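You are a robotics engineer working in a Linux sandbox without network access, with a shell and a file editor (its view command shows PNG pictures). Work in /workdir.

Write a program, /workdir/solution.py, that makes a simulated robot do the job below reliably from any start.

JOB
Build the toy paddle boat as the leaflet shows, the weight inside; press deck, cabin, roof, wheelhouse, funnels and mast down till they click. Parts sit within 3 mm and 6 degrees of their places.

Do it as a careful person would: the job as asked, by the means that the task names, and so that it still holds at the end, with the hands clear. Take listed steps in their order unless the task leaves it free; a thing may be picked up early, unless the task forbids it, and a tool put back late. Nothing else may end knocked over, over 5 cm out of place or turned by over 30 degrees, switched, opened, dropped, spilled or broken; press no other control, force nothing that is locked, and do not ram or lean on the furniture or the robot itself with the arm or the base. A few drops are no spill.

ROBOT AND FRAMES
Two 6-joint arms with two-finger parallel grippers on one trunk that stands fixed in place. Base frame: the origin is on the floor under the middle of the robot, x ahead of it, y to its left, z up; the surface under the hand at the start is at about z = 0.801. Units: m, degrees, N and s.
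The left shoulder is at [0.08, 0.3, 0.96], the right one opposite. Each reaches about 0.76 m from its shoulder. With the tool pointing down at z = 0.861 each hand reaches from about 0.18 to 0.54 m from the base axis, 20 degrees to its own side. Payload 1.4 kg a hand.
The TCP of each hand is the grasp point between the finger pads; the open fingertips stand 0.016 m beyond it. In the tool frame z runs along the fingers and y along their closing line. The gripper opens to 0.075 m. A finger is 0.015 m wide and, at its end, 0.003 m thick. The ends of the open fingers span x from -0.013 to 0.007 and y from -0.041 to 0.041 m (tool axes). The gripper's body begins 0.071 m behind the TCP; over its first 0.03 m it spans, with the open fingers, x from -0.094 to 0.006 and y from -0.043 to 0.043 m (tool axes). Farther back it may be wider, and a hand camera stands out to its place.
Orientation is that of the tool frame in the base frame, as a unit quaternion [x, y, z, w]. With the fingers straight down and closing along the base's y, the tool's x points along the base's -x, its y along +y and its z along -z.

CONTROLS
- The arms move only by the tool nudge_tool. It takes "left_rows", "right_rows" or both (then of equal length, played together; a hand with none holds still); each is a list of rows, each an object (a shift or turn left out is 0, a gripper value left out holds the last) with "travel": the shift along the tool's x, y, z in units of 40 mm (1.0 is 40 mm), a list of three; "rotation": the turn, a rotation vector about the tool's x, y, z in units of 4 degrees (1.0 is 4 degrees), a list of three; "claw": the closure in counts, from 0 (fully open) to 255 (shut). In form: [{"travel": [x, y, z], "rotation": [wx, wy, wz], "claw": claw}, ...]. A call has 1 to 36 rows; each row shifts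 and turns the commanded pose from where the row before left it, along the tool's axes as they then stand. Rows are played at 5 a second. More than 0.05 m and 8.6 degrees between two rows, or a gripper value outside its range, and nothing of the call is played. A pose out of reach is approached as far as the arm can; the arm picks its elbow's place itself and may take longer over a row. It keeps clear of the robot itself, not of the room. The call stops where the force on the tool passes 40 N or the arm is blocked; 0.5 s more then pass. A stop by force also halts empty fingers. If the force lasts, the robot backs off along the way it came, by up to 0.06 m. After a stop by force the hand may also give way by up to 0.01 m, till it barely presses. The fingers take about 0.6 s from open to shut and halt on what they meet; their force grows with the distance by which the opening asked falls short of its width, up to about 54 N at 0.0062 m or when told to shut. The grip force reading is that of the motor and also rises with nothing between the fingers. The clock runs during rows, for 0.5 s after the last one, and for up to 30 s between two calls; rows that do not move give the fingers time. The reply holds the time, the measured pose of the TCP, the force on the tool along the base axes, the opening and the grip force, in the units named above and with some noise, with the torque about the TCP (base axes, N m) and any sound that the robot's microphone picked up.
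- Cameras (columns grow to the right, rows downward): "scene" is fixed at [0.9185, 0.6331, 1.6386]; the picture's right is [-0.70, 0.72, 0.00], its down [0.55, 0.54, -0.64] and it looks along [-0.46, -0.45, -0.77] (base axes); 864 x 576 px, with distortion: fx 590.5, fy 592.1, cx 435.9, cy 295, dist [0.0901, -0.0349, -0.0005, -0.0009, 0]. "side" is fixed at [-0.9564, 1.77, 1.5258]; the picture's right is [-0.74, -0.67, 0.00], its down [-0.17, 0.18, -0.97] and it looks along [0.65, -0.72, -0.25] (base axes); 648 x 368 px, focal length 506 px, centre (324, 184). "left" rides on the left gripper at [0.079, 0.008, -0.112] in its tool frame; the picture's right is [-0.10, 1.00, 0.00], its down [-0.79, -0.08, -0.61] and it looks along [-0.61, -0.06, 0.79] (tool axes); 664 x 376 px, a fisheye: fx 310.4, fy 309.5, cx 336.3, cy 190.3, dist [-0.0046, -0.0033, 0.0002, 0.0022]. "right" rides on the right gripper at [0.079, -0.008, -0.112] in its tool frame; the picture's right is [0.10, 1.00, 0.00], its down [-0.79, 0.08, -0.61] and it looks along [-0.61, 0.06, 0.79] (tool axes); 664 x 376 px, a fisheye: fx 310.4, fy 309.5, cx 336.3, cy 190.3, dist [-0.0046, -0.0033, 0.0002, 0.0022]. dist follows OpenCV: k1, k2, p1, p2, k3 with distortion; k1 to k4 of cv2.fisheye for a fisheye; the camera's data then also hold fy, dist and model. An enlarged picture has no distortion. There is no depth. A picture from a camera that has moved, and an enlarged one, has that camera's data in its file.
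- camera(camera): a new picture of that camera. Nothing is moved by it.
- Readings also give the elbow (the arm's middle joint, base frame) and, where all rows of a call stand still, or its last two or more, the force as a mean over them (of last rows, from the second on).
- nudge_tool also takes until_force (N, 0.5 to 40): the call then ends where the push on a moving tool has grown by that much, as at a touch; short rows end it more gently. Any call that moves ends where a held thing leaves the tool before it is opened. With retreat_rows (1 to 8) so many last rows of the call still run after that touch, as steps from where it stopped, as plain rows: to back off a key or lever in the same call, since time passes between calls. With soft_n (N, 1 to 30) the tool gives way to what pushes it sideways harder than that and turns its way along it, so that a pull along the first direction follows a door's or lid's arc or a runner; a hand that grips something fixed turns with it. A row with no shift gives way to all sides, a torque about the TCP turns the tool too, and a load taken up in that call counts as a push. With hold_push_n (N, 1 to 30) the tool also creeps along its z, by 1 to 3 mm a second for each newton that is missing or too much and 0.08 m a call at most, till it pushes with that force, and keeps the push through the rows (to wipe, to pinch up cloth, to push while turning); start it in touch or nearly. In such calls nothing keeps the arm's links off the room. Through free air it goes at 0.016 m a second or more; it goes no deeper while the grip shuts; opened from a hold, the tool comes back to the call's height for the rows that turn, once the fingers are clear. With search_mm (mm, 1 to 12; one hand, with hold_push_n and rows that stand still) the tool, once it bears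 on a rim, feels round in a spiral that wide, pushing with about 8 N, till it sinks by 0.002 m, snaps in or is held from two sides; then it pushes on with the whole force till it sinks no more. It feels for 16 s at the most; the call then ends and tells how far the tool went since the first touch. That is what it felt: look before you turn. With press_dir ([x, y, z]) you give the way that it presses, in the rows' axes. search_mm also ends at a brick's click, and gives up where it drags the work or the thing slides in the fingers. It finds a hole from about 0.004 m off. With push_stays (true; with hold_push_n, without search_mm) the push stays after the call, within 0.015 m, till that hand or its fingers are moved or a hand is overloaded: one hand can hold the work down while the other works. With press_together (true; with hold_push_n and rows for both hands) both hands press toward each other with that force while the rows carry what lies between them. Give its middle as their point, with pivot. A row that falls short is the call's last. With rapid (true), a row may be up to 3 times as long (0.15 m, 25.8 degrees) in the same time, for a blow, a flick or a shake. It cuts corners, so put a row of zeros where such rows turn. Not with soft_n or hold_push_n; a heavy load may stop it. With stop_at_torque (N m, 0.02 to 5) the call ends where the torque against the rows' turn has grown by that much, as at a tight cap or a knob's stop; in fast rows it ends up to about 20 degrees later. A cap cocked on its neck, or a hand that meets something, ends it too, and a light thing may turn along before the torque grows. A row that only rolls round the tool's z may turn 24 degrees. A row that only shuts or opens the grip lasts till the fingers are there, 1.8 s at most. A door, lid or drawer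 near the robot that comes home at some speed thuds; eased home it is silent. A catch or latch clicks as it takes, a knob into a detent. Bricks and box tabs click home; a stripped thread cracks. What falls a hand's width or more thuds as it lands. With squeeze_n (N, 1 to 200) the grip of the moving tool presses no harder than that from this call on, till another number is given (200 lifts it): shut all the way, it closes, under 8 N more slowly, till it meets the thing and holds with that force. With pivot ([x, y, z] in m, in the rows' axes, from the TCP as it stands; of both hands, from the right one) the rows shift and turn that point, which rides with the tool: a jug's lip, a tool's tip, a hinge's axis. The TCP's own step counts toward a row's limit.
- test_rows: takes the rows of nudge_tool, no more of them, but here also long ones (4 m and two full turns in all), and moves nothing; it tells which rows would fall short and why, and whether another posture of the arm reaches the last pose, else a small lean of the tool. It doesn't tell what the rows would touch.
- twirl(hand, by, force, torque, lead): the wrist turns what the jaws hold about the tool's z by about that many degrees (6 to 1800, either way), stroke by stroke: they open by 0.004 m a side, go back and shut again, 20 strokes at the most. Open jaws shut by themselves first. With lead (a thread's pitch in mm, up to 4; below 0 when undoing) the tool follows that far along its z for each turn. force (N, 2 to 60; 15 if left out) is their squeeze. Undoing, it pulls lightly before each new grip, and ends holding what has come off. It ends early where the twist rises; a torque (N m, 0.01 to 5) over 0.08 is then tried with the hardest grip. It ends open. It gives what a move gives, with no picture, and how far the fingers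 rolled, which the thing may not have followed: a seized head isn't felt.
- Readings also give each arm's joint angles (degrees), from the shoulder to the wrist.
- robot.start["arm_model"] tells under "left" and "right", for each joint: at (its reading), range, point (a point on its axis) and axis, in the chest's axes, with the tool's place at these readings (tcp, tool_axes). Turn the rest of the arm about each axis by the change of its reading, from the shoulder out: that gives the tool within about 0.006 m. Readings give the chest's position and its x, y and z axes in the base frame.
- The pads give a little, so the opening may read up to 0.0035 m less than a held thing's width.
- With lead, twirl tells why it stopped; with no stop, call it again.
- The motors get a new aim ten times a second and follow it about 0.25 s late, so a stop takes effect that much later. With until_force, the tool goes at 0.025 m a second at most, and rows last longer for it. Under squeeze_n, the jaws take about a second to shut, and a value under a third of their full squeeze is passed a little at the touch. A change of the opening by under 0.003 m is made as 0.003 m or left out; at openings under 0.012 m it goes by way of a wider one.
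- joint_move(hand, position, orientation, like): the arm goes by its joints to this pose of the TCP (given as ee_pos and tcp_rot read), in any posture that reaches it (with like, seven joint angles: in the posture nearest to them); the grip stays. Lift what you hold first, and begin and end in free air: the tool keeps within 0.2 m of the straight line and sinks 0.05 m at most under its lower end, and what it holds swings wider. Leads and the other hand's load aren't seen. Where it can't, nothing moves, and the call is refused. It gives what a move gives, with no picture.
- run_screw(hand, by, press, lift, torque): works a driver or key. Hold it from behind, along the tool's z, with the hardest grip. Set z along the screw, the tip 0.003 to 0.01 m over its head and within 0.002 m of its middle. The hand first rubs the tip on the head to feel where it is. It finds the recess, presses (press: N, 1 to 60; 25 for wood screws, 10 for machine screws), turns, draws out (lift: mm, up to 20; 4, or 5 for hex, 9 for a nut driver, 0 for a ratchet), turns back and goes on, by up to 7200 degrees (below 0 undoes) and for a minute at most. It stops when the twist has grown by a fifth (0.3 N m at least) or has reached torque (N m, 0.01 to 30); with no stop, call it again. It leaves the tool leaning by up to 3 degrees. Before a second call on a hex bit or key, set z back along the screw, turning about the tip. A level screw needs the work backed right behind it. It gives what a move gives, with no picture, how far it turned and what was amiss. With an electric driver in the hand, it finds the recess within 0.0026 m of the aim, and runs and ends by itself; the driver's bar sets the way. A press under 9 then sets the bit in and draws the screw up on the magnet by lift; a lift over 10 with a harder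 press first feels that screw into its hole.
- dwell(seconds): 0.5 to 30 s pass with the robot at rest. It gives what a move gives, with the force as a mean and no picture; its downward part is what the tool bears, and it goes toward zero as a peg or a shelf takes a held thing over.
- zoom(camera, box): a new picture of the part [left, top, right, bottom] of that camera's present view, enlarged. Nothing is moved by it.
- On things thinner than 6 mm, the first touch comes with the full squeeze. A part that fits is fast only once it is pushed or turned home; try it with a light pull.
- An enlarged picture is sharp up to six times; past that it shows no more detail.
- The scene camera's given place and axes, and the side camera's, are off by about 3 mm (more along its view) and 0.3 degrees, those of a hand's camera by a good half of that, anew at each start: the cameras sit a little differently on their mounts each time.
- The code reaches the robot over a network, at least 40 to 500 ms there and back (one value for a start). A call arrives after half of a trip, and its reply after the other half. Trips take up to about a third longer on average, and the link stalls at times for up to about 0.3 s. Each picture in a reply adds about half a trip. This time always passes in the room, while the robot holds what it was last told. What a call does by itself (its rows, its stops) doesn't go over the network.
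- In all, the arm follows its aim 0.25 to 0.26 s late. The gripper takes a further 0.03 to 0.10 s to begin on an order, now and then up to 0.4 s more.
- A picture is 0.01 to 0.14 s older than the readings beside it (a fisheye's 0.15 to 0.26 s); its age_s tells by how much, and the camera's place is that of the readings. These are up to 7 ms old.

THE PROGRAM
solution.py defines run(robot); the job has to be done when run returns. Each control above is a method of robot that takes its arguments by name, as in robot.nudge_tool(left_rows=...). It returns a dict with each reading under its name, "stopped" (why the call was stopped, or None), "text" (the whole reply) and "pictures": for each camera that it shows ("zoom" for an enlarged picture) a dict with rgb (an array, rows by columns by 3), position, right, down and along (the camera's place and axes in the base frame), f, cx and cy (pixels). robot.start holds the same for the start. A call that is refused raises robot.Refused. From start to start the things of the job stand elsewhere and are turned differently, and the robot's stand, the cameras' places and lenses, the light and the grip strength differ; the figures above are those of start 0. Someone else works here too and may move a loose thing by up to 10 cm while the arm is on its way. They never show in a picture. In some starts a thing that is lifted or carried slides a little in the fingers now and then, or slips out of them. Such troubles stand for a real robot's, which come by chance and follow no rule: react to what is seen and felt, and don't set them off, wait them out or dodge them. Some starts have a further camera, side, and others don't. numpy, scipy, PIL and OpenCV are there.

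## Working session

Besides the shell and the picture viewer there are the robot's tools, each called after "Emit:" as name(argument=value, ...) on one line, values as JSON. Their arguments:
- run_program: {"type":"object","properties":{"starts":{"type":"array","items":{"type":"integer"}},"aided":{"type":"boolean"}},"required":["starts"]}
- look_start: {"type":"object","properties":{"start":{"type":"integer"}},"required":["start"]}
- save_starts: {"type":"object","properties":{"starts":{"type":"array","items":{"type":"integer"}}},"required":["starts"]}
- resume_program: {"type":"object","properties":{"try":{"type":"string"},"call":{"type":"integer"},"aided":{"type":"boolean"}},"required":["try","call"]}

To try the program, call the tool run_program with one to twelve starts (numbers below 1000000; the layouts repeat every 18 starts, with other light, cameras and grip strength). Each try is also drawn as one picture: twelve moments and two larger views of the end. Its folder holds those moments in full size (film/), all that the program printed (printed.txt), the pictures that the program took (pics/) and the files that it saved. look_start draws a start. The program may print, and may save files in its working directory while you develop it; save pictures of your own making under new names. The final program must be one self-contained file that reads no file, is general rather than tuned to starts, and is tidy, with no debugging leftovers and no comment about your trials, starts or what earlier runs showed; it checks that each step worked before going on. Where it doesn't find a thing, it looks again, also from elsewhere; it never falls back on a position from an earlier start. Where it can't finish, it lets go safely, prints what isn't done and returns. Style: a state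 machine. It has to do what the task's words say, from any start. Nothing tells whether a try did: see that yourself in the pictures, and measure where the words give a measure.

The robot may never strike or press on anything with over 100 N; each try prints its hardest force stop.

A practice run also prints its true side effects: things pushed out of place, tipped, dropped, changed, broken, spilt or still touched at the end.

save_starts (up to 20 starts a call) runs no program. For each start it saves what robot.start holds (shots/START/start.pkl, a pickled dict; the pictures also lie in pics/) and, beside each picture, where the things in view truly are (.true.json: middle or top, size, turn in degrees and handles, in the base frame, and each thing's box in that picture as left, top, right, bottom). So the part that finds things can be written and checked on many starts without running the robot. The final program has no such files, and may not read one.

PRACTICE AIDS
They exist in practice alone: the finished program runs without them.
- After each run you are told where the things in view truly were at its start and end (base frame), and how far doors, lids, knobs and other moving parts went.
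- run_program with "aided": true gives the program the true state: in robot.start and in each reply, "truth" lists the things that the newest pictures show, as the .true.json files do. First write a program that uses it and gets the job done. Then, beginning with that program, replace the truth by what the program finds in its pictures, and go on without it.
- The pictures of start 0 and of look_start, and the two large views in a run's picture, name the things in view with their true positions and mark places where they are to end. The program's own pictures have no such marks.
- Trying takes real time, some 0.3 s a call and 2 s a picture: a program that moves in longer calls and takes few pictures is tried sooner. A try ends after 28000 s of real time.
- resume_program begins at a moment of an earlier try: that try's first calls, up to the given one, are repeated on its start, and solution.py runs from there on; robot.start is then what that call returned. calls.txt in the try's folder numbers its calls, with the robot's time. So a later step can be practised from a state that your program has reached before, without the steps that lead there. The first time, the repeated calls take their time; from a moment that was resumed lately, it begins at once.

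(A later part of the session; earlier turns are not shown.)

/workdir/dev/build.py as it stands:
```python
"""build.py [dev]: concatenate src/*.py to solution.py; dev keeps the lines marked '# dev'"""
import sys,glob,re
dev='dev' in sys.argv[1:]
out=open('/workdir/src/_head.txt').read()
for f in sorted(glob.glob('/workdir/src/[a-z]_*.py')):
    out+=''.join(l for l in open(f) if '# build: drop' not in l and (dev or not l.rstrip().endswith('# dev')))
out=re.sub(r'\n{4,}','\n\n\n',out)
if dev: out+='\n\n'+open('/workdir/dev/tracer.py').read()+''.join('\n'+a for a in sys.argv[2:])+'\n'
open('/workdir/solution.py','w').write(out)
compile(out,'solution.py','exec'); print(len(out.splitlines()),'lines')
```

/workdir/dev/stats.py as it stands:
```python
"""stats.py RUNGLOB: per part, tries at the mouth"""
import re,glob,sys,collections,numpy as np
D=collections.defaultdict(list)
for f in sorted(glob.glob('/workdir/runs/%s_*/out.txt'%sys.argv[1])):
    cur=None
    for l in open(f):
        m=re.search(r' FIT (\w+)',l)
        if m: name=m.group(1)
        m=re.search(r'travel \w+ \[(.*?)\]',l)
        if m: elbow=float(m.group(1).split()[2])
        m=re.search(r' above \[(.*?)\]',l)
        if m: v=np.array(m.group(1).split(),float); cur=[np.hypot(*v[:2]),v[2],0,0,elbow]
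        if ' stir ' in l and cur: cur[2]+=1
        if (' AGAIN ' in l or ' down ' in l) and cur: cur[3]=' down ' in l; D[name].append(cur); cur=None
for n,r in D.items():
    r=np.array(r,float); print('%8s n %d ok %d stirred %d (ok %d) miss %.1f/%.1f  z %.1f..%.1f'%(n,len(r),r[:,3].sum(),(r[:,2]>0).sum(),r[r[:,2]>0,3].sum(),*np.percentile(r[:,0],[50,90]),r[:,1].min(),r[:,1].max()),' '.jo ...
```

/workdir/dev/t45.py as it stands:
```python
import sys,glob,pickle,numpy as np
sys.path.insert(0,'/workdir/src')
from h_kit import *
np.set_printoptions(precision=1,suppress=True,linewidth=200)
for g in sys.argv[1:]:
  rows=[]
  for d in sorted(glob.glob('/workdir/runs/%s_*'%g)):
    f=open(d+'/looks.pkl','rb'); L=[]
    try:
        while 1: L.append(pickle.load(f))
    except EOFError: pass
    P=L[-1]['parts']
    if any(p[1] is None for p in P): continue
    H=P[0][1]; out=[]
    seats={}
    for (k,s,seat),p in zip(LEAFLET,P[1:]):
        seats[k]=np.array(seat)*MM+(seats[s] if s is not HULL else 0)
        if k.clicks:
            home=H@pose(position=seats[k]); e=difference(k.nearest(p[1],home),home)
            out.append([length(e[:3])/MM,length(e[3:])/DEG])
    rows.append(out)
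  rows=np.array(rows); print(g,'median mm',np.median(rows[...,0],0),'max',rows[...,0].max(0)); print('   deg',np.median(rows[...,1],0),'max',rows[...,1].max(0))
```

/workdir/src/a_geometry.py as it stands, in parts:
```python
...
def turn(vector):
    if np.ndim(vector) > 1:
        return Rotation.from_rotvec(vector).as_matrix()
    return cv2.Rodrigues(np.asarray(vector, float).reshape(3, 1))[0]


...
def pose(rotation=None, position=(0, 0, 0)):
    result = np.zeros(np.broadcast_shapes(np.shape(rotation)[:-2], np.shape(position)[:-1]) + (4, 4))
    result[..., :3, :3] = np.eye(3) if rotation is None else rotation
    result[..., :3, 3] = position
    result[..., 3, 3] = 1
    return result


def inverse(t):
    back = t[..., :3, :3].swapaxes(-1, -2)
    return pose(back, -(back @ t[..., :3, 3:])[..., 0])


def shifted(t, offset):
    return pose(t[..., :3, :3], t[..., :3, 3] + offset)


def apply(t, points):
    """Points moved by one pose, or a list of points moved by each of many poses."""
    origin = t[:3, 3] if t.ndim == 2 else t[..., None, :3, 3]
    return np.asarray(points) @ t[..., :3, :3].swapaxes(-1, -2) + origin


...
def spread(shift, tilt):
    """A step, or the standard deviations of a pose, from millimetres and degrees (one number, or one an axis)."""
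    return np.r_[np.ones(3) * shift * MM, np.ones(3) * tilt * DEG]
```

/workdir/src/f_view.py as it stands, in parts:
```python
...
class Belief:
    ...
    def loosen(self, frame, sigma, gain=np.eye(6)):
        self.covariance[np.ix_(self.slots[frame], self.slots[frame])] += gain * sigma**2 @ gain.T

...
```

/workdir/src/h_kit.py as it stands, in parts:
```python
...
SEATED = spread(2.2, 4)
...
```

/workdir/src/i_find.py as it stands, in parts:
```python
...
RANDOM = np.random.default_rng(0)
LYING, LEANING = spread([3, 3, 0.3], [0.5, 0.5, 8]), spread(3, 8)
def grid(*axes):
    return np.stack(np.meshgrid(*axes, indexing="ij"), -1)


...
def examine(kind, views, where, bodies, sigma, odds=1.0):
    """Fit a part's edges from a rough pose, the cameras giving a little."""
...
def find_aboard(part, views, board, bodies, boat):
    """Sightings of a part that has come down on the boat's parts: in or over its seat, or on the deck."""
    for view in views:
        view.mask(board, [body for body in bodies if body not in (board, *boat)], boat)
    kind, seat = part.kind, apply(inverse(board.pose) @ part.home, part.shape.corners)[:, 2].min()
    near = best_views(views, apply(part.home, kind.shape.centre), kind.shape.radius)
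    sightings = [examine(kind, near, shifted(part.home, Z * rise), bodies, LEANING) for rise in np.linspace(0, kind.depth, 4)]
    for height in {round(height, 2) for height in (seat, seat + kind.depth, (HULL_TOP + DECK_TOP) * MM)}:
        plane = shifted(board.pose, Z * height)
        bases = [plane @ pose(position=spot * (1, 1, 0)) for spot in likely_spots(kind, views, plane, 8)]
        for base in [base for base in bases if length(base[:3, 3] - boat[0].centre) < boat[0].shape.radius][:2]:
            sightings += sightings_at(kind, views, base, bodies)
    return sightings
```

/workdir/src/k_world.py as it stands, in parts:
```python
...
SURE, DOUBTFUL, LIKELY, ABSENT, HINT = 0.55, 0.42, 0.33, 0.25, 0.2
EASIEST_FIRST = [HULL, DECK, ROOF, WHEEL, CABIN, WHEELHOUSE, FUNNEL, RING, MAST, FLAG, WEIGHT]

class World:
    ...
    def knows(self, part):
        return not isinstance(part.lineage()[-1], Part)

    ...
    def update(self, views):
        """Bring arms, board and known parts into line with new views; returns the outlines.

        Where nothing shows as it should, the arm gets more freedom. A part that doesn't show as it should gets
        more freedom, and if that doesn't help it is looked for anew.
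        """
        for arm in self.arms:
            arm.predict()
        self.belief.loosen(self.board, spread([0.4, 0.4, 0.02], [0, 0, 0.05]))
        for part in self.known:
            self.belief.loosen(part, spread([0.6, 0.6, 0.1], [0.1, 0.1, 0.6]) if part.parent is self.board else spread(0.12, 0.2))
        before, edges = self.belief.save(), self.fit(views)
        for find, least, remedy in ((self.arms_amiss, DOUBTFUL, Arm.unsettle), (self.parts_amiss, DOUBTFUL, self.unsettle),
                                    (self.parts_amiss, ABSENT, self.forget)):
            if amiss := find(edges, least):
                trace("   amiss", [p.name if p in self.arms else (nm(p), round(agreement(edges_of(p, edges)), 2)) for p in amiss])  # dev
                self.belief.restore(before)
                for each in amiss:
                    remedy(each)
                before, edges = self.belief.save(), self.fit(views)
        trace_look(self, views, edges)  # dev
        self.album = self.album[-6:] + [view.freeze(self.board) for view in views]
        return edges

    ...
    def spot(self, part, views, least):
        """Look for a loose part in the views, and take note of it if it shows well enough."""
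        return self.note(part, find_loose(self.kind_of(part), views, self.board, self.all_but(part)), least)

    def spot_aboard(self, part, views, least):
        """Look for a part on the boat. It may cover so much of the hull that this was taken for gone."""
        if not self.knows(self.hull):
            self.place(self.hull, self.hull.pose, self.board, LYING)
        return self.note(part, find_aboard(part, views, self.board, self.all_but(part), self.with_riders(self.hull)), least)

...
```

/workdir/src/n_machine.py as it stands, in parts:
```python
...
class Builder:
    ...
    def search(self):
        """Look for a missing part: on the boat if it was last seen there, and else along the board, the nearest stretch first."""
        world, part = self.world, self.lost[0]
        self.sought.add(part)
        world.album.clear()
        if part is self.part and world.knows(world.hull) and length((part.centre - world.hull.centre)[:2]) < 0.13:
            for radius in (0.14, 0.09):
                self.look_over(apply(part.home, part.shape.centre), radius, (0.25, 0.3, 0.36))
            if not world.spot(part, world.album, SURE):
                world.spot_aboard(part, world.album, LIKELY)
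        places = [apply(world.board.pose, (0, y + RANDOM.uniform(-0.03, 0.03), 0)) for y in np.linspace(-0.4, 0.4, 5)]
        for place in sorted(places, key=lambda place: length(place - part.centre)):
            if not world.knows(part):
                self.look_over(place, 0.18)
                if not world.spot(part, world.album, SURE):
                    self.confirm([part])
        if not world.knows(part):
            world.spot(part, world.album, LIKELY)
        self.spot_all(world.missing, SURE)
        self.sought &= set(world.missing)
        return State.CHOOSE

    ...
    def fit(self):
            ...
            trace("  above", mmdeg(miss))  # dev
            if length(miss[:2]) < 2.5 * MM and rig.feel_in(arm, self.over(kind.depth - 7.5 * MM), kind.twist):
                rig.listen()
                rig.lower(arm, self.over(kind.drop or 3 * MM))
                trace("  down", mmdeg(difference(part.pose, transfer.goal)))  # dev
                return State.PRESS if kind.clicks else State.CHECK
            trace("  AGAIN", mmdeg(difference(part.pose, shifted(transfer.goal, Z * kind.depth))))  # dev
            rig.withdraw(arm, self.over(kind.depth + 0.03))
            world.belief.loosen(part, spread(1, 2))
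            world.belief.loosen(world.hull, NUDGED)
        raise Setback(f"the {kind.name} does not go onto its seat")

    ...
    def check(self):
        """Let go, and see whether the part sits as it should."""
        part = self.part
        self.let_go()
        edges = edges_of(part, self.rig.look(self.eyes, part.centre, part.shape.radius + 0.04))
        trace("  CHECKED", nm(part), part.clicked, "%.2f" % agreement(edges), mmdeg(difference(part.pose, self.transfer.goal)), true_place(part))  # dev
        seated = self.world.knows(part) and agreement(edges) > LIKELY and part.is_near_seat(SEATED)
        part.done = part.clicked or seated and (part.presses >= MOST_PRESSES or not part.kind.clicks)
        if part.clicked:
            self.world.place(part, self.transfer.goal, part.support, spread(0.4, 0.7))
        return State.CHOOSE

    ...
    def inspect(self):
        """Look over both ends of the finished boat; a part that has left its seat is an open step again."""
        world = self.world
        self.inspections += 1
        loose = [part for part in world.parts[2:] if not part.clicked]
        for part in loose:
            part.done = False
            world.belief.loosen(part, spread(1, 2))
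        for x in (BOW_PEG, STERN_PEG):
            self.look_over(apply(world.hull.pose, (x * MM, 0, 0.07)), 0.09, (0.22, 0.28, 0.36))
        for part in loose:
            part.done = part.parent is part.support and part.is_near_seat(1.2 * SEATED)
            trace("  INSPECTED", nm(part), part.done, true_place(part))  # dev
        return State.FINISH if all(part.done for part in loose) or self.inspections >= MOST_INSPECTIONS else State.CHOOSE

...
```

```bash
cd /workdir && cat > /tmp/e.py <<'E'
import sys; sys.path.insert(0,'/workdir/dev'); from ed import *
sub('k_world.py','''        for part in self.known:
            self.belief.loosen(part, spread([0.6, 0.6, 0.1], [0.1, 0.1, 0.6]) if part.parent is self.board else spread(0.12, 0.2))
''','''        for part in self.known:
            if not part.clicked:
                self.belief.loosen(part, CREEP if part.parent is self.board else RATTLE)
''','''EASIEST_FIRST =''','''CREEP, RATTLE = spread([0.6, 0.6, 0.1], [0.1, 0.1, 0.6]), spread(0.12, 0.2)
EASIEST_FIRST =''')
sub('n_machine.py','spread(0.4, 0.7))','spread(0.4, 0.4))','world.belief.loosen(part, spread(1, 2))\n        for x','world.belief.loosen(part, spread([1.5, 1.5, 1], 2))\n        for x','1.2 * SEATED','1.1 * SEATED')
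sub('i_find.py','''    sightings = [examine(kind, near, shifted(part.home, Z * rise), bodies, LEANING) for rise in np.linspace(0, kind.depth, 4)]
''','''    middle, leans = pose(position=kind.shape.centre), np.radians([-35, 0, 35])
    tilts = middle @ pose(turn(grid(leans, leans, [0]).reshape(-1, 3))) @ inverse(middle)
    sightings = [examine(kind, near, shifted(part.home @ tilt, Z * rise), bodies, LEANING)
                 for tilt in tilts for rise in np.linspace(0, kind.depth, 4)]
''')
E
python /tmp/e.py; cat dev/t44.py; cd dev; timeout 500 python t44.py
```

```text
"""aboard search on records"""
from rs import *
import k_world
k_world.trace=print; k_world.nm=nm
for s,k,ns in ((57,1,(14,15)),(66,1,(14,15)),(67,10,(138,139)),(67,8,(108,109)),(67,6,(82,83)),(67,4,(56,57)),(67,3,(40,41))):
    R=Rec(24,s); w=restore(R,look(R,ns[-1])); V=[]
    for n in ns:
        l=look(R,n); u=restore(R,l); v=R.views(u,l)[0]
        for a,r in zip(u.arms,l['arms']): a.hand.local=r['hand']
        v.freeze(u.board); V.append(v)
    t=time.time(); w.spot_aboard(w.parts[k],V,0); print(s,'%.1fs'%(time.time()-t),mmdeg(difference(w.parts[k].kind.nearest(w.parts[k].pose,w.parts[k].home),w.parts[k].home)))
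  spot weight ('0.26', array([-1.9 , -9.58, 31.68]), array([ 0.  , -0.67,  0.74]))
57 1.7s [-5.76  0.85  6.96 -1.56 42.26  0.04]
  spot weight ('0.47', array([  6.76, -18.17,  49.05]), array([ 0.  ,  1.  , -0.01]))
66 1.9s [  2.88  -7.92  24.35  18.77 -88.57  20.45]
  spot mast ('0.34', array([  3.53, -71.57,  44.36]), array([0., 0., 1.]))
67 2.4s [ 0.02  0.03  2.39 -0.18 -0.43  0.  ]
  spot funnel ('0.53', array([17.69, 15.89, 82.94]), array([-0., -0.,  1.]))
67 2.0s [ 0.01 -0.17  1.42  0.23 -0.26 -0.  ]
  spot roof ('0.69', array([ 2.99, -7.95, 69.46]), array([ 0.01, -0.  ,  1.  ]))
67 2.6s [-0.85  1.14  2.49 -0.39  0.32 -0.3 ]
  spot wheel ('0.73', array([ 5.75, 96.06, 39.45]), array([-0.  ,  1.  , -0.01]))
67 2.0s [ 1.62  0.53  0.3   0.01 -0.4   0.4 ]
  spot ring ('0.02', array([ 2.19, 43.57, 56.52]), array([ 0.51, -0.54,  0.67]))
67 1.4s [ -1.97  -3.41  14.6  -32.29  35.82  10.83]
```

```bash
cd /workdir && cat > /tmp/e.py <<'E'
import sys; sys.path.insert(0,'/workdir/dev'); from ed import *
sub('n_machine.py','''        places = [apply(world.board.pose, (0, y + RANDOM''','''        of_boat = list(world.album)
        places = [apply(world.board.pose, (0, y + RANDOM''','''        if not world.knows(part):
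            world.spot(part, world.album, LIKELY)
''','''        if not world.knows(part) and not world.spot(part, world.album, LIKELY) and of_boat:
            world.spot_aboard(part, of_boat, HINT)
''')
E
python /tmp/e.py; python dev/build.py dev "INJECT={66:'weight deck cabin wheelho flag'.split(),67:'ring wheel roof funnel mast'.split(),57:'weight roof flag'.split(),70:'deck wheel cabin funnel'.split()}"
```

```text
2562 lines
```

Emit:
run_program(starts=[57,66,67,70,69,71,72,73], aided=true)

```text
start 57: the program ran to its end; ended at 973 s after 529 calls; force stops 0; side effects: none; picture: runs/026_start57/film.png
truly, at the start (base frame, m): boat hull middle [0.411, -0.018, 0.844], turned -88.0 degrees; metal weight middle [0.321, 0.042, 0.828], turned -179.0 degrees; paddle wheel middle [0.35, 0.266, 0.839], turned -88.0 degrees; green flag middle [0.405, 0.14, 0.825], turned -126.0 degrees; life ring middle [0.302, 0.11, 0.822], turned -32.0 degrees; boat deck middle [0.45, 0.263, 0.826], turned -88.0 degrees; boat cabin middle [0.478, -0.203, 0.834], turned -88.0 degrees; cabin roof middle [0.506, -0.436, 0.831], turned 113.0 degrees; boat wheelhouse middle [0.409, -0.257, 0.832], turned 4.0 degrees; orange funnel middle [0.38, -0.434, 0.826], turned 85.0 degrees; orange funnel middle [0.497, -0.128, 0.826], turned -80.0 degrees; boat mast middle [0.38, -0.391, 0.857], turned -88.0 degrees; spare toothbrush head middle [0.561, 0.286, 0.847], turned -88.0 degrees; spare toothbrush head middle [0.562, 0.256, 0.847], turned -88.0 degrees; tweezers middle [0.568, 0.362, 0.812], turned -8.0 degrees; dabber dish middle [0.593, -0.298, 0.899], slid to -0.0 (shut 0.0, open 0.004)
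truly, at the end (base frame, m): boat hull middle [0.411, -0.014, 0.844], turned -86.0 degrees; metal weight middle [0.412, -0.027, 0.852], turned 94.0 degrees; paddle wheel middle [0.403, 0.083, 0.855], turned -86.0 degrees; green flag middle [0.417, -0.101, 0.928], turned -85.0 degrees; life ring middle [0.407, 0.034, 0.863], turned 85.0 degrees; boat deck middle [0.412, -0.035, 0.862], turned -86.0 degrees; boat cabin middle [0.412, -0.026, 0.875], turned -86.0 degrees; cabin roof middle [0.412, -0.026, 0.898], turned -86.0 degrees; boat wheelhouse middle [0.413, -0.046, 0.912], turned -85.0 degrees; orange funnel middle [0.395, -0.003, 0.919], turned 166.0 degrees; orange funnel middle [0.425, 0.0, 0.919], turned 165.0 degrees; boat mast middle [0.416, -0.09, 0.898], turned -83.0 degrees; pacifier middle [0.564, 0.471, 0.832], turned -88.0 degrees; dabber dish middle [0.593, -0.298, 0.899], slid to -0.0 (shut 0.0, open 0.004); gel pot lid middle [0.597, -0.408, 0.836], turned -88.0 degrees; dental retainer middle [0.574, 0.563, 0.814], turned -68.0 degrees
truly, parts that move: dabber dish slides from 0 (shut) to 4 (open) mm: -0 at the start, -0 to -0 on the way, -0 at the end; nail care drawer slides from 0 (shut) to 425 (open) mm: 0 at the start, 0 to 0 on the way, 0 at the end
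Setback: injected drop
Setback: injected drop
Setback: injected drop
The boat is built.

start 66: the program ran to its end; ended at 1109 s after 637 calls; force stops 0; side effects: none; picture: runs/026_start66/film.png
truly, at the start (base frame, m): boat hull middle [0.406, -0.041, 0.831], turned -91.0 degrees; metal weight middle [0.302, 0.04, 0.815], turned 164.0 degrees; paddle wheel middle [0.32, 0.28, 0.825], turned -26.0 degrees; green flag middle [0.323, 0.386, 0.812], turned 17.0 degrees; life ring middle [0.479, 0.077, 0.809], turned -95.0 degrees; boat deck middle [0.462, 0.237, 0.813], turned -91.0 degrees; boat cabin middle [0.464, -0.242, 0.821], turned -177.0 degrees; cabin roof middle [0.455, -0.404, 0.818], turned 126.0 degrees; boat wheelhouse middle [0.29, -0.256, 0.819], turned 178.0 degrees; orange funnel middle [0.283, -0.328, 0.812], turned 63.0 degrees; orange funnel middle [0.385, -0.335, 0.813], turned 42.0 degrees; boat mast middle [0.354, -0.412, 0.844], turned -91.0 degrees; boat work board middle [0.401, -0.042, 0.804], turned -91.0 degrees; spare toothbrush head middle [0.576, 0.242, 0.834], turned -91.0 degrees; spare toothbrush head middle [0.576, 0.212, 0.834], turned -91.0 degrees; tweezers middle [0.588, 0.318, 0.799], turned -11.0 degrees
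truly, at the end (base frame, m): boat hull middle [0.404, -0.044, 0.831], turned -90.0 degrees; metal weight middle [0.405, -0.056, 0.839], turned 90.0 degrees; paddle wheel middle [0.405, 0.054, 0.842], turned -90.0 degrees; green flag middle [0.404, -0.129, 0.915], turned -91.0 degrees; life ring middle [0.405, 0.005, 0.85], turned 97.0 degrees; boat deck middle [0.404, -0.065, 0.849], turned -90.0 degrees; boat cabin middle [0.404, -0.056, 0.862], turned -90.0 degrees; cabin roof middle [0.404, -0.056, 0.885], turned -90.0 degrees; boat wheelhouse middle [0.404, -0.076, 0.899], turned -180.0 degrees; orange funnel middle [0.419, -0.031, 0.906], turned 168.0 degrees; orange funnel middle [0.389, -0.031, 0.906], turned 148.0 degrees; boat mast middle [0.405, -0.12, 0.885], turned -87.0 degrees; dabber dish middle [0.573, -0.343, 0.886], slid to -0.0 (shut 0.0, open 0.004); gel pot lid middle [0.57, -0.453, 0.822], turned -91.0 degrees; polish remover dabber middle [0.573, -0.343, 0.837], turned -91.0 degrees; first false fingernail middle [0.569, -0.521, 0.815], turned -91.0 degrees
truly, parts that move: dabber dish slides from 0 (shut) to 4 (open) mm: -0 at the start, -0 to -0 on the way, -0 at the end; nail care drawer slides from 0 (shut) to 425 (open) mm: 0 at the start, 0 to 0 on the way, 0 at the end; makeup drawer slides from 0 (shut) to 425 (open) mm: 0 at the start, 0 to 0 on the way, 0 at the end
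Setback: injected drop
Setback: injected drop
Setback: injected drop
Setback: injected drop
Setback: injected drop
The boat is built.

start 67: the program ran to its end; ended at 884 s after 541 calls; force stops 0; side effects: none; picture: runs/026_start67/film.png
truly, at the start (base frame, m): boat hull middle [0.41, -0.021, 0.838], turned -89.0 degrees; metal weight middle [0.436, 0.391, 0.822], turned -156.0 degrees; paddle wheel middle [0.321, 0.186, 0.833], turned 29.0 degrees; green flag middle [0.438, 0.128, 0.819], turned 156.0 degrees; life ring middle [0.483, 0.08, 0.816], turned 154.0 degrees; boat deck middle [0.455, 0.259, 0.82], turned -89.0 degrees; boat cabin middle [0.452, -0.236, 0.828], turned 17.0 degrees; cabin roof middle [0.494, -0.385, 0.825], turned -81.0 degrees; boat wheelhouse middle [0.315, 0.002, 0.826], turned -9.0 degrees; orange funnel middle [0.333, -0.108, 0.82], turned -83.0 degrees; orange funnel middle [0.319, -0.343, 0.82], turned -125.0 degrees; boat mast middle [0.372, -0.393, 0.851], turned -89.0 degrees; spare toothbrush head middle [0.566, 0.28, 0.841], turned -89.0 degrees; spare toothbrush head middle [0.566, 0.25, 0.841], turned -89.0 degrees; dabber dish middle [0.586, -0.305, 0.893], slid to -0.0 (shut 0.0, open 0.004); polish remover dabber middle [0.586, -0.305, 0.844], turned -89.0 degrees
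truly, at the end (base frame, m): boat hull middle [0.411, -0.022, 0.838], turned -92.0 degrees; metal weight middle [0.411, -0.034, 0.846], turned 89.0 degrees; paddle wheel middle [0.414, 0.076, 0.849], turned -92.0 degrees; green flag middle [0.409, -0.108, 0.922], turned -92.0 degrees; life ring middle [0.412, 0.027, 0.857], turned -161.0 degrees; boat deck middle [0.411, -0.043, 0.856], turned -92.0 degrees; boat cabin middle [0.411, -0.034, 0.869], turned 88.0 degrees; cabin roof middle [0.411, -0.034, 0.892], turned -92.0 degrees; boat wheelhouse middle [0.41, -0.054, 0.906], turned -92.0 degrees; orange funnel middle [0.397, -0.008, 0.913], turned -81.0 degrees; orange funnel middle [0.427, -0.009, 0.913], turned 75.0 degrees; boat mast middle [0.409, -0.098, 0.892], turned -73.0 degrees; pacifier middle [0.572, 0.465, 0.826], turned -89.0 degrees; dabber dish middle [0.586, -0.305, 0.893], slid to -0.0 (shut 0.0, open 0.004); gel pot lid middle [0.588, -0.415, 0.829], turned -89.0 degrees; first false fingernail middle [0.589, -0.483, 0.822], turned -89.0 degrees
truly, parts that move: dabber dish slides from 0 (shut) to 4 (open) mm: -0 at the start, -0 to -0 on the way, -0 at the end; makeup drawer slides from 0 (shut) to 425 (open) mm: 0 at the start, 0 to 0 on the way, 0 at the end; nail care drawer slides from 0 (shut) to 425 (open) mm: 0 at the start, 0 to 0 on the way, 0 at the end
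Setback: injected drop
Setback: injected drop
Setback: injected drop
Setback: injected drop
Setback: injected drop
The boat is built.

start 70: the program ran to its end; ended at 891 s after 532 calls; force stops 0; side effects: none; picture: runs/026_start70/film.png
truly, at the start (base frame, m): boat hull middle [0.391, 0.082, 0.826], turned -101.0 degrees; metal weight middle [0.292, 0.145, 0.809], turned -55.0 degrees; paddle wheel middle [0.328, 0.32, 0.82], turned -89.0 degrees; green flag middle [0.322, 0.451, 0.807], turned -3.0 degrees; life ring middle [0.265, 0.235, 0.803], turned -15.0 degrees; boat deck middle [0.428, 0.314, 0.808], turned -89.0 degrees; boat cabin middle [0.352, -0.181, 0.815], turned -167.0 degrees; cabin roof middle [0.452, -0.242, 0.812], turned -170.0 degrees; boat wheelhouse middle [0.354, -0.109, 0.813], turned 113.0 degrees; orange funnel middle [0.418, -0.059, 0.807], turned 163.0 degrees; orange funnel middle [0.285, -0.179, 0.807], turned 0.0 degrees; boat mast middle [0.345, -0.339, 0.839], turned -89.0 degrees; dabber dish middle [0.559, -0.25, 0.88], slid to -0.0 (shut 0.0, open 0.004); polish remover dabber middle [0.559, -0.25, 0.832], turned -89.0 degrees; gel pot lid middle [0.561, -0.36, 0.817], turned -89.0 degrees; gel polish pot middle [0.561, -0.36, 0.801], turned -89.0 degrees
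truly, at the end (base frame, m): boat hull middle [0.36, 0.047, 0.826], turned -130.0 degrees; metal weight middle [0.352, 0.037, 0.833], turned -130.0 degrees; paddle wheel middle [0.424, 0.121, 0.836], turned 50.0 degrees; green flag middle [0.305, -0.02, 0.91], turned -130.0 degrees; life ring middle [0.391, 0.084, 0.844], turned -98.0 degrees; boat deck middle [0.346, 0.031, 0.844], turned -130.0 degrees; boat cabin middle [0.352, 0.038, 0.856], turned -130.0 degrees; cabin roof middle [0.352, 0.038, 0.879], turned -130.0 degrees; boat wheelhouse middle [0.339, 0.022, 0.893], turned 140.0 degrees; orange funnel middle [0.357, 0.067, 0.9], turned 144.0 degrees; orange funnel middle [0.38, 0.047, 0.9], turned -143.0 degrees; boat mast middle [0.311, -0.011, 0.88], turned -51.0 degrees; spare toothbrush head middle [0.539, 0.335, 0.828], turned -89.0 degrees; pacifier middle [0.545, 0.52, 0.813], turned -89.0 degrees; second false fingernail middle [0.563, -0.444, 0.81], turned -89.0 degrees; third false fingernail middle [0.563, -0.46, 0.81], turned -89.0 degrees
truly, parts that move: dabber dish slides from 0 (shut) to 4 (open) mm: -0 at the start, -0 to -0 on the way, -0 at the end; nail care drawer slides from 0 (shut) to 425 (open) mm: 0 at the start, 0 to 0 on the way, 0 at the end; makeup drawer slides from 0 (shut) to 425 (open) mm: 0 at the start, 0 to 0 on the way, 0 at the end
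Setback: injected drop
Setback: injected drop
Setback: injected drop
Setback: injected drop
Setback: the boat is not where it was
The boat is built.

start 69: the program ran to its end; ended at 828 s after 480 calls; force stops 0; side effects: none; picture: runs/026_start69/film.png
truly, at the start (base frame, m): boat hull middle [0.491, -0.03, 0.836], turned 124.0 degrees; metal weight middle [0.599, 0.355, 0.819], turned -18.0 degrees; paddle wheel middle [0.456, 0.29, 0.83], turned -52.0 degrees; green flag middle [0.471, 0.362, 0.817], turned -39.0 degrees; life ring middle [0.469, 0.177, 0.813], turned -139.0 degrees; boat deck middle [0.568, 0.238, 0.818], turned -96.0 degrees; boat cabin middle [0.5, -0.248, 0.825], turned 83.0 degrees; cabin roof middle [0.478, -0.456, 0.822], turned 143.0 degrees; boat wheelhouse middle [0.363, -0.214, 0.823], turned 163.0 degrees; orange funnel middle [0.368, -0.414, 0.818], turned -59.0 degrees; orange funnel middle [0.377, -0.315, 0.818], turned 23.0 degrees; boat mast middle [0.408, -0.401, 0.849], turned -96.0 degrees; dabber dish middle [0.636, -0.326, 0.89], slid to -0.0 (shut 0.0, open 0.004); polish remover dabber middle [0.636, -0.326, 0.842], turned -96.0 degrees; gel pot lid middle [0.625, -0.435, 0.827], turned -96.0 degrees; gel polish pot middle [0.625, -0.435, 0.811], turned -96.0 degrees
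truly, at the end (base frame, m): boat hull middle [0.411, -0.048, 0.836], turned 84.0 degrees; metal weight middle [0.412, -0.036, 0.843], turned -96.0 degrees; paddle wheel middle [0.4, -0.146, 0.846], turned -96.0 degrees; green flag middle [0.42, 0.037, 0.92], turned 83.0 degrees; life ring middle [0.406, -0.097, 0.854], turned 164.0 degrees; boat deck middle [0.413, -0.027, 0.854], turned 84.0 degrees; boat cabin middle [0.412, -0.036, 0.866], turned 84.0 degrees; cabin roof middle [0.412, -0.036, 0.89], turned 84.0 degrees; boat wheelhouse middle [0.414, -0.016, 0.904], turned 175.0 degrees; orange funnel middle [0.424, -0.063, 0.911], turned -98.0 degrees; orange funnel middle [0.394, -0.06, 0.911], turned 50.0 degrees; boat mast middle [0.419, 0.027, 0.89], turned 95.0 degrees; dabber dish middle [0.636, -0.326, 0.89], slid to -0.0 (shut 0.0, open 0.004); gel pot lid middle [0.625, -0.435, 0.827], turned -96.0 degrees; first false fingernail middle [0.618, -0.503, 0.82], turned -96.0 degrees; second false fingernail middle [0.617, -0.519, 0.82], turned -96.0 degrees
truly, parts that move: dabber dish slides from 0 (shut) to 4 (open) mm: -0 at the start, -0 to -0 on the way, -0 at the end; nail care drawer slides from 0 (shut) to 425 (open) mm: 0 at the start, 0 to 0 on the way, 0 at the end; makeup drawer slides from 0 (shut) to 425 (open) mm: 0 at the start, 0 to 0 on the way, 0 at the end
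Setback: the right arm was stopped in row 4 (right hand): the held thing left the tool; the commanded pose is now the measured one
The boat is built.

start 71: the program ran to its end; ended at 616 s after 415 calls; force stops 0; side effects: none; picture: runs/026_start71/film.png
truly, at the start (base frame, m): boat hull middle [0.435, -0.136, 0.842], turned -112.0 degrees; metal weight middle [0.504, 0.317, 0.817], turned -172.0 degrees; paddle wheel middle [0.424, 0.239, 0.837], turned -110.0 degrees; green flag middle [0.376, 0.181, 0.823], turned -97.0 degrees; life ring middle [0.541, -0.107, 0.82], turned -96.0 degrees; boat deck middle [0.542, 0.137, 0.824], turned -96.0 degrees; boat cabin middle [0.443, -0.385, 0.832], turned -77.0 degrees; cabin roof middle [0.464, -0.526, 0.829], turned 92.0 degrees; boat wheelhouse middle [0.361, -0.421, 0.83], turned 141.0 degrees; orange funnel middle [0.344, -0.278, 0.824], turned 105.0 degrees; orange funnel middle [0.565, -0.527, 0.816], turned 131.0 degrees; boat mast middle [0.378, -0.5, 0.855], turned -96.0 degrees; pacifier middle [0.684, 0.327, 0.83], turned -96.0 degrees; tweezers middle [0.672, 0.218, 0.81], turned -16.0 degrees; spare toothbrush head middle [0.654, 0.144, 0.845], turned -96.0 degrees; makeup drawer middle [0.609, 0.263, 0.666], slid to 0.0 (shut 0.0, open 0.425)
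truly, at the end (base frame, m): boat hull middle [0.433, -0.136, 0.842], turned -113.0 degrees; metal weight middle [0.429, -0.147, 0.85], turned 67.0 degrees; paddle wheel middle [0.472, -0.047, 0.853], turned -113.0 degrees; green flag middle [0.4, -0.216, 0.927], turned -111.0 degrees; life ring middle [0.452, -0.091, 0.861], turned -90.0 degrees; boat deck middle [0.425, -0.156, 0.861], turned -112.0 degrees; boat cabin middle [0.428, -0.147, 0.873], turned 68.0 degrees; cabin roof middle [0.428, -0.147, 0.896], turned -112.0 degrees; boat wheelhouse middle [0.421, -0.166, 0.91], turned 68.0 degrees; orange funnel middle [0.452, -0.13, 0.917], turned 139.0 degrees; orange funnel middle [0.424, -0.118, 0.917], turned 69.0 degrees; boat mast middle [0.404, -0.206, 0.897], turned -118.0 degrees; dabber dish middle [0.602, -0.439, 0.897], slid to -0.0 (shut 0.0, open 0.004); polish remover dabber middle [0.602, -0.439, 0.848], turned -96.0 degrees; gel pot lid middle [0.59, -0.548, 0.834], turned -96.0 degrees; gel polish pot middle [0.59, -0.548, 0.818], turned -96.0 degrees
truly, parts that move: makeup drawer slides from 0 (shut) to 425 (open) mm: 0 at the start, 0 to 0 on the way, 0 at the end; dabber dish slides from 0 (shut) to 4 (open) mm: -0 at the start, -0 to -0 on the way, -0 at the end; nail care drawer slides from 0 (shut) to 425 (open) mm: 0 at the start, 0 to 0 on the way, 0 at the end; roller set switch turns from -11 (shut) to 11 (open) degrees: -11 at the start, -11 to -11 on the way, -11 at the end
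The boat is built.

start 72: the program ran to its end; ended at 744 s after 475 calls; force stops 0; side effects: none; picture: runs/026_start72/film.png
truly, at the start (base frame, m): boat hull middle [0.585, 0.085, 0.841], turned -88.0 degrees; metal weight middle [0.526, 0.256, 0.824], turned 23.0 degrees; paddle wheel middle [0.46, 0.157, 0.835], turned 20.0 degrees; green flag middle [0.414, 0.38, 0.822], turned -102.0 degrees; life ring middle [0.421, 0.017, 0.818], turned -149.0 degrees; boat deck middle [0.527, 0.455, 0.823], turned -60.0 degrees; boat cabin middle [0.509, -0.131, 0.83], turned 155.0 degrees; cabin roof middle [0.607, -0.282, 0.827], turned -87.0 degrees; boat wheelhouse middle [0.453, -0.046, 0.828], turned -53.0 degrees; orange funnel middle [0.547, -0.195, 0.823], turned 138.0 degrees; orange funnel middle [0.458, -0.365, 0.823], turned 21.0 degrees; boat mast middle [0.505, -0.347, 0.854], turned -87.0 degrees; spare toothbrush head middle [0.676, 0.303, 0.843], turned -87.0 degrees; spare toothbrush head middle [0.674, 0.333, 0.843], turned -87.0 degrees; tweezers middle [0.68, 0.409, 0.808], turned -7.0 degrees; boat work board middle [0.525, 0.024, 0.814], turned -87.0 degrees
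truly, at the end (base frame, m): boat hull middle [0.437, 0.133, 0.841], turned -86.0 degrees; metal weight middle [0.438, 0.121, 0.848], turned 94.0 degrees; paddle wheel middle [0.431, 0.231, 0.851], turned 94.0 degrees; green flag middle [0.444, 0.047, 0.925], turned -85.0 degrees; life ring middle [0.434, 0.182, 0.859], turned -156.0 degrees; boat deck middle [0.439, 0.112, 0.859], turned -86.0 degrees; boat cabin middle [0.438, 0.121, 0.871], turned -86.0 degrees; cabin roof middle [0.438, 0.121, 0.895], turned -86.0 degrees; boat wheelhouse middle [0.439, 0.101, 0.909], turned -86.0 degrees; orange funnel middle [0.421, 0.145, 0.916], turned 170.0 degrees; orange funnel middle [0.451, 0.147, 0.916], turned 124.0 degrees; boat mast middle [0.443, 0.057, 0.895], turned 78.0 degrees; spare toothbrush head middle [0.674, 0.333, 0.843], turned -87.0 degrees; pacifier middle [0.674, 0.518, 0.828], turned -87.0 degrees; tweezers middle [0.68, 0.409, 0.808], turned -7.0 degrees; spare toothbrush head middle [0.676, 0.303, 0.843], turned -87.0 degrees
truly, parts that move: dabber dish slides from 0 (shut) to 4 (open) mm: -0 at the start, -0 to -0 on the way, -0 at the end; nail care drawer slides from 0 (shut) to 425 (open) mm: 0 at the start, 0 to 0 on the way, 0 at the end; makeup drawer slides from 0 (shut) to 425 (open) mm: 0 at the start, 0 to 0 on the way, 0 at the end
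The boat is built.

start 73: the program ran to its end; ended at 825 s after 437 calls; force stops 0; side effects: none; picture: runs/026_start73/film.png
truly, at the start (base frame, m): boat hull middle [0.462, -0.049, 0.833], turned -96.0 degrees; metal weight middle [0.531, -0.082, 0.816], turned 88.0 degrees; paddle wheel middle [0.461, 0.172, 0.827], turned -128.0 degrees; green flag middle [0.618, 0.191, 0.806], turned 3.0 degrees; life ring middle [0.377, -0.124, 0.81], turned 31.0 degrees; boat deck middle [0.516, 0.384, 0.814], turned 126.0 degrees; boat cabin middle [0.498, -0.216, 0.822], turned 22.0 degrees; cabin roof middle [0.353, -0.485, 0.816], turned 177.0 degrees; boat wheelhouse middle [0.365, -0.32, 0.82], turned -117.0 degrees; orange funnel middle [0.431, -0.373, 0.815], turned 76.0 degrees; orange funnel middle [0.563, -0.381, 0.807], turned -14.0 degrees; boat mast middle [0.377, -0.414, 0.846], turned -96.0 degrees; spare toothbrush head middle [0.654, 0.23, 0.835], turned -96.0 degrees; spare toothbrush head middle [0.651, 0.2, 0.835], turned -96.0 degrees; second false fingernail middle [0.58, -0.546, 0.817], turned -96.0 degrees; first false fingernail middle [0.581, -0.53, 0.817], turned -96.0 degrees
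truly, at the end (base frame, m): boat hull middle [0.461, -0.05, 0.833], turned -96.0 degrees; metal weight middle [0.46, -0.062, 0.84], turned 83.0 degrees; paddle wheel middle [0.472, 0.047, 0.843], turned 84.0 degrees; green flag middle [0.451, -0.135, 0.917], turned -96.0 degrees; life ring middle [0.466, -0.002, 0.851], turned 75.0 degrees; boat deck middle [0.458, -0.071, 0.851], turned -96.0 degrees; boat cabin middle [0.459, -0.062, 0.863], turned 84.0 degrees; cabin roof middle [0.459, -0.062, 0.887], turned -96.0 degrees; boat wheelhouse middle [0.457, -0.082, 0.901], turned 175.0 degrees; orange funnel middle [0.477, -0.039, 0.908], turned 172.0 degrees; orange funnel middle [0.447, -0.035, 0.908], turned 53.0 degrees; boat mast middle [0.452, -0.126, 0.887], turned -98.0 degrees; dabber dish middle [0.601, -0.353, 0.888], slid to -0.0 (shut 0.0, open 0.004); gel pot lid middle [0.589, -0.462, 0.824], turned -96.0 degrees; first false fingernail middle [0.581, -0.53, 0.817], turned -96.0 degrees; second false fingernail middle [0.58, -0.546, 0.817], turned -96.0 degrees
truly, parts that move: dabber dish slides from 0 (shut) to 4 (open) mm: -0 at the start, -0 to -0 on the way, -0 at the end; nail care drawer slides from 0 (shut) to 425 (open) mm: 0 at the start, 0 to 0 on the way, 0 at the end; makeup drawer slides from 0 (shut) to 425 (open) mm: 0 at the start, 0 to 0 on the way, 0 at the end
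The boat is built.
```

```bash
cd /workdir && timeout 100 python dev/end.py 026; timeout 100 python dev/t45.py 026; timeout 20 python dev/stats.py 026 | cut -c1-80; python dev/build.py; awk 'length>130' solution.py | wc -l; awk 'length>120' solution.py | wc -l; cat dev/build.py
```

```text
/026_start57 wheel [ 0.6 -0.9  0.3] est -0.2 flag [ 1.1  0.  -0.2] 1 ring [ 0.7 -0.4  0.3] worst paddle wheel 1.1
/026_start66 wheel [0.1 0.7 0.3] est 0.6 flag [-0.9 -0.3 -0.2] -1 ring [0.1 0.7 0.3] worst green flag 1.0
/026_start67 wheel [ 0.  -0.1  0.3] est 0.8 flag [ 0.1  0.4 -0.2] -0 ring [ 0.1 -0.6  0.3] worst life ring 0.7
/026_start69 wheel [-0.5  0.6 -0.4] est 1.7 flag [-0.4 -0.2  0.1] -1 ring [-0.1 -0.2 -0.4] worst paddle wheel 0.9
/026_start70 wheel [ 0.   1.6 -0.1] est 1.9 flag [0.5 1.2 0.4] 0 ring [ 0.6  0.1 -0.1] worst paddle wheel 1.6
/026_start71 wheel [0.8 1.4 0.1] est 2.0 flag [0.5 0.5 0.6] 2 ring [ 0.1 -0.   0.1] worst paddle wheel 1.6
/026_start72 wheel [-0.2  0.7 -0.4] est 1.3 flag [0.3 0.7 0.1] 1 ring [-0.1  0.2 -0.4] worst paddle wheel 0.8
/026_start73 wheel [ 0.2  0.9 -0.4] est 0.1 flag [-0.6 -0.2  0.1] 0 ring [ 0.5  0.3 -0.4] worst paddle wheel 1.0
026 median mm [0.3 0.6 1.1 0.9 1.4 1.4 1. ] max [1.1 1.4 1.7 1.7 2.1 2.  1.3]
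   deg [0.2 0.3 0.3 0.5 0.3 0.3 0.2] max [0.5 0.6 0.7 0.8 0.4 0.5 0.3]
  weight n 10 ok 8 stirred 4 (ok 2) miss 0.7/2.0  z 2.1..6.1 0.7/1+@106 0.6/1+@1
    deck n 8 ok 8 stirred 3 (ok 3) miss 1.1/1.7  z 1.3..10.1 1.7/1+@62 1.3/1+@51
    ring n 9 ok 8 stirred 1 (ok 1) miss 0.9/2.0  z -2.3..8.5 2.5/0-@46 1.9/1+@63
   wheel n 9 ok 8 stirred 2 (ok 2) miss 1.4/2.4  z -2.1..7.5 1.1/1+@80 1.4/1+@65
   cabin n 8 ok 8 stirred 2 (ok 2) miss 0.8/1.6  z 1.5..4.5 0.3/1+@77 1.7/1+@59
    roof n 8 ok 8 stirred 0 (ok 0) miss 0.9/1.4  z -0.2..6.1 
 wheelho n 8 ok 8 stirred 0 (ok 0) miss 1.0/1.2  z 0.1..6.6 
  funnel n 16 ok 16 stirred 5 (ok 5) miss 1.0/1.5  z 0.7..5.1 0.4/1+@100 1.4/1+@
    mast n 8 ok 8 stirred 1 (ok 1) miss 1.0/1.5  z 1.5..4.1 0.9/1+@96
    flag n 8 ok 8 stirred 4 (ok 4) miss 1.1/1.5  z 0.7..6.4 0.7/1+@107 1.3/1+@67
2475 lines
11
65
"""build.py [dev]: concatenate src/*.py to solution.py; dev keeps the lines marked '# dev'"""
import sys,glob,re
dev='dev' in sys.argv[1:]
out=open('/workdir/src/_head.txt').read()
for f in sorted(glob.glob('/workdir/src/[a-z]_*.py')):
    out+=''.join(l for l in open(f) if '# build: drop' not in l and (dev or not l.rstrip().endswith('# dev')))
out=re.sub(r'\n{4,}','\n\n\n',out)
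if dev: out+='\n\n'+open('/workdir/dev/tracer.py').read()+''.join('\n'+a for a in sys.argv[2:])+'\n'
open('/workdir/solution.py','w').write(out)
compile(out,'solution.py','exec'); print(len(out.splitlines()),'lines')
```

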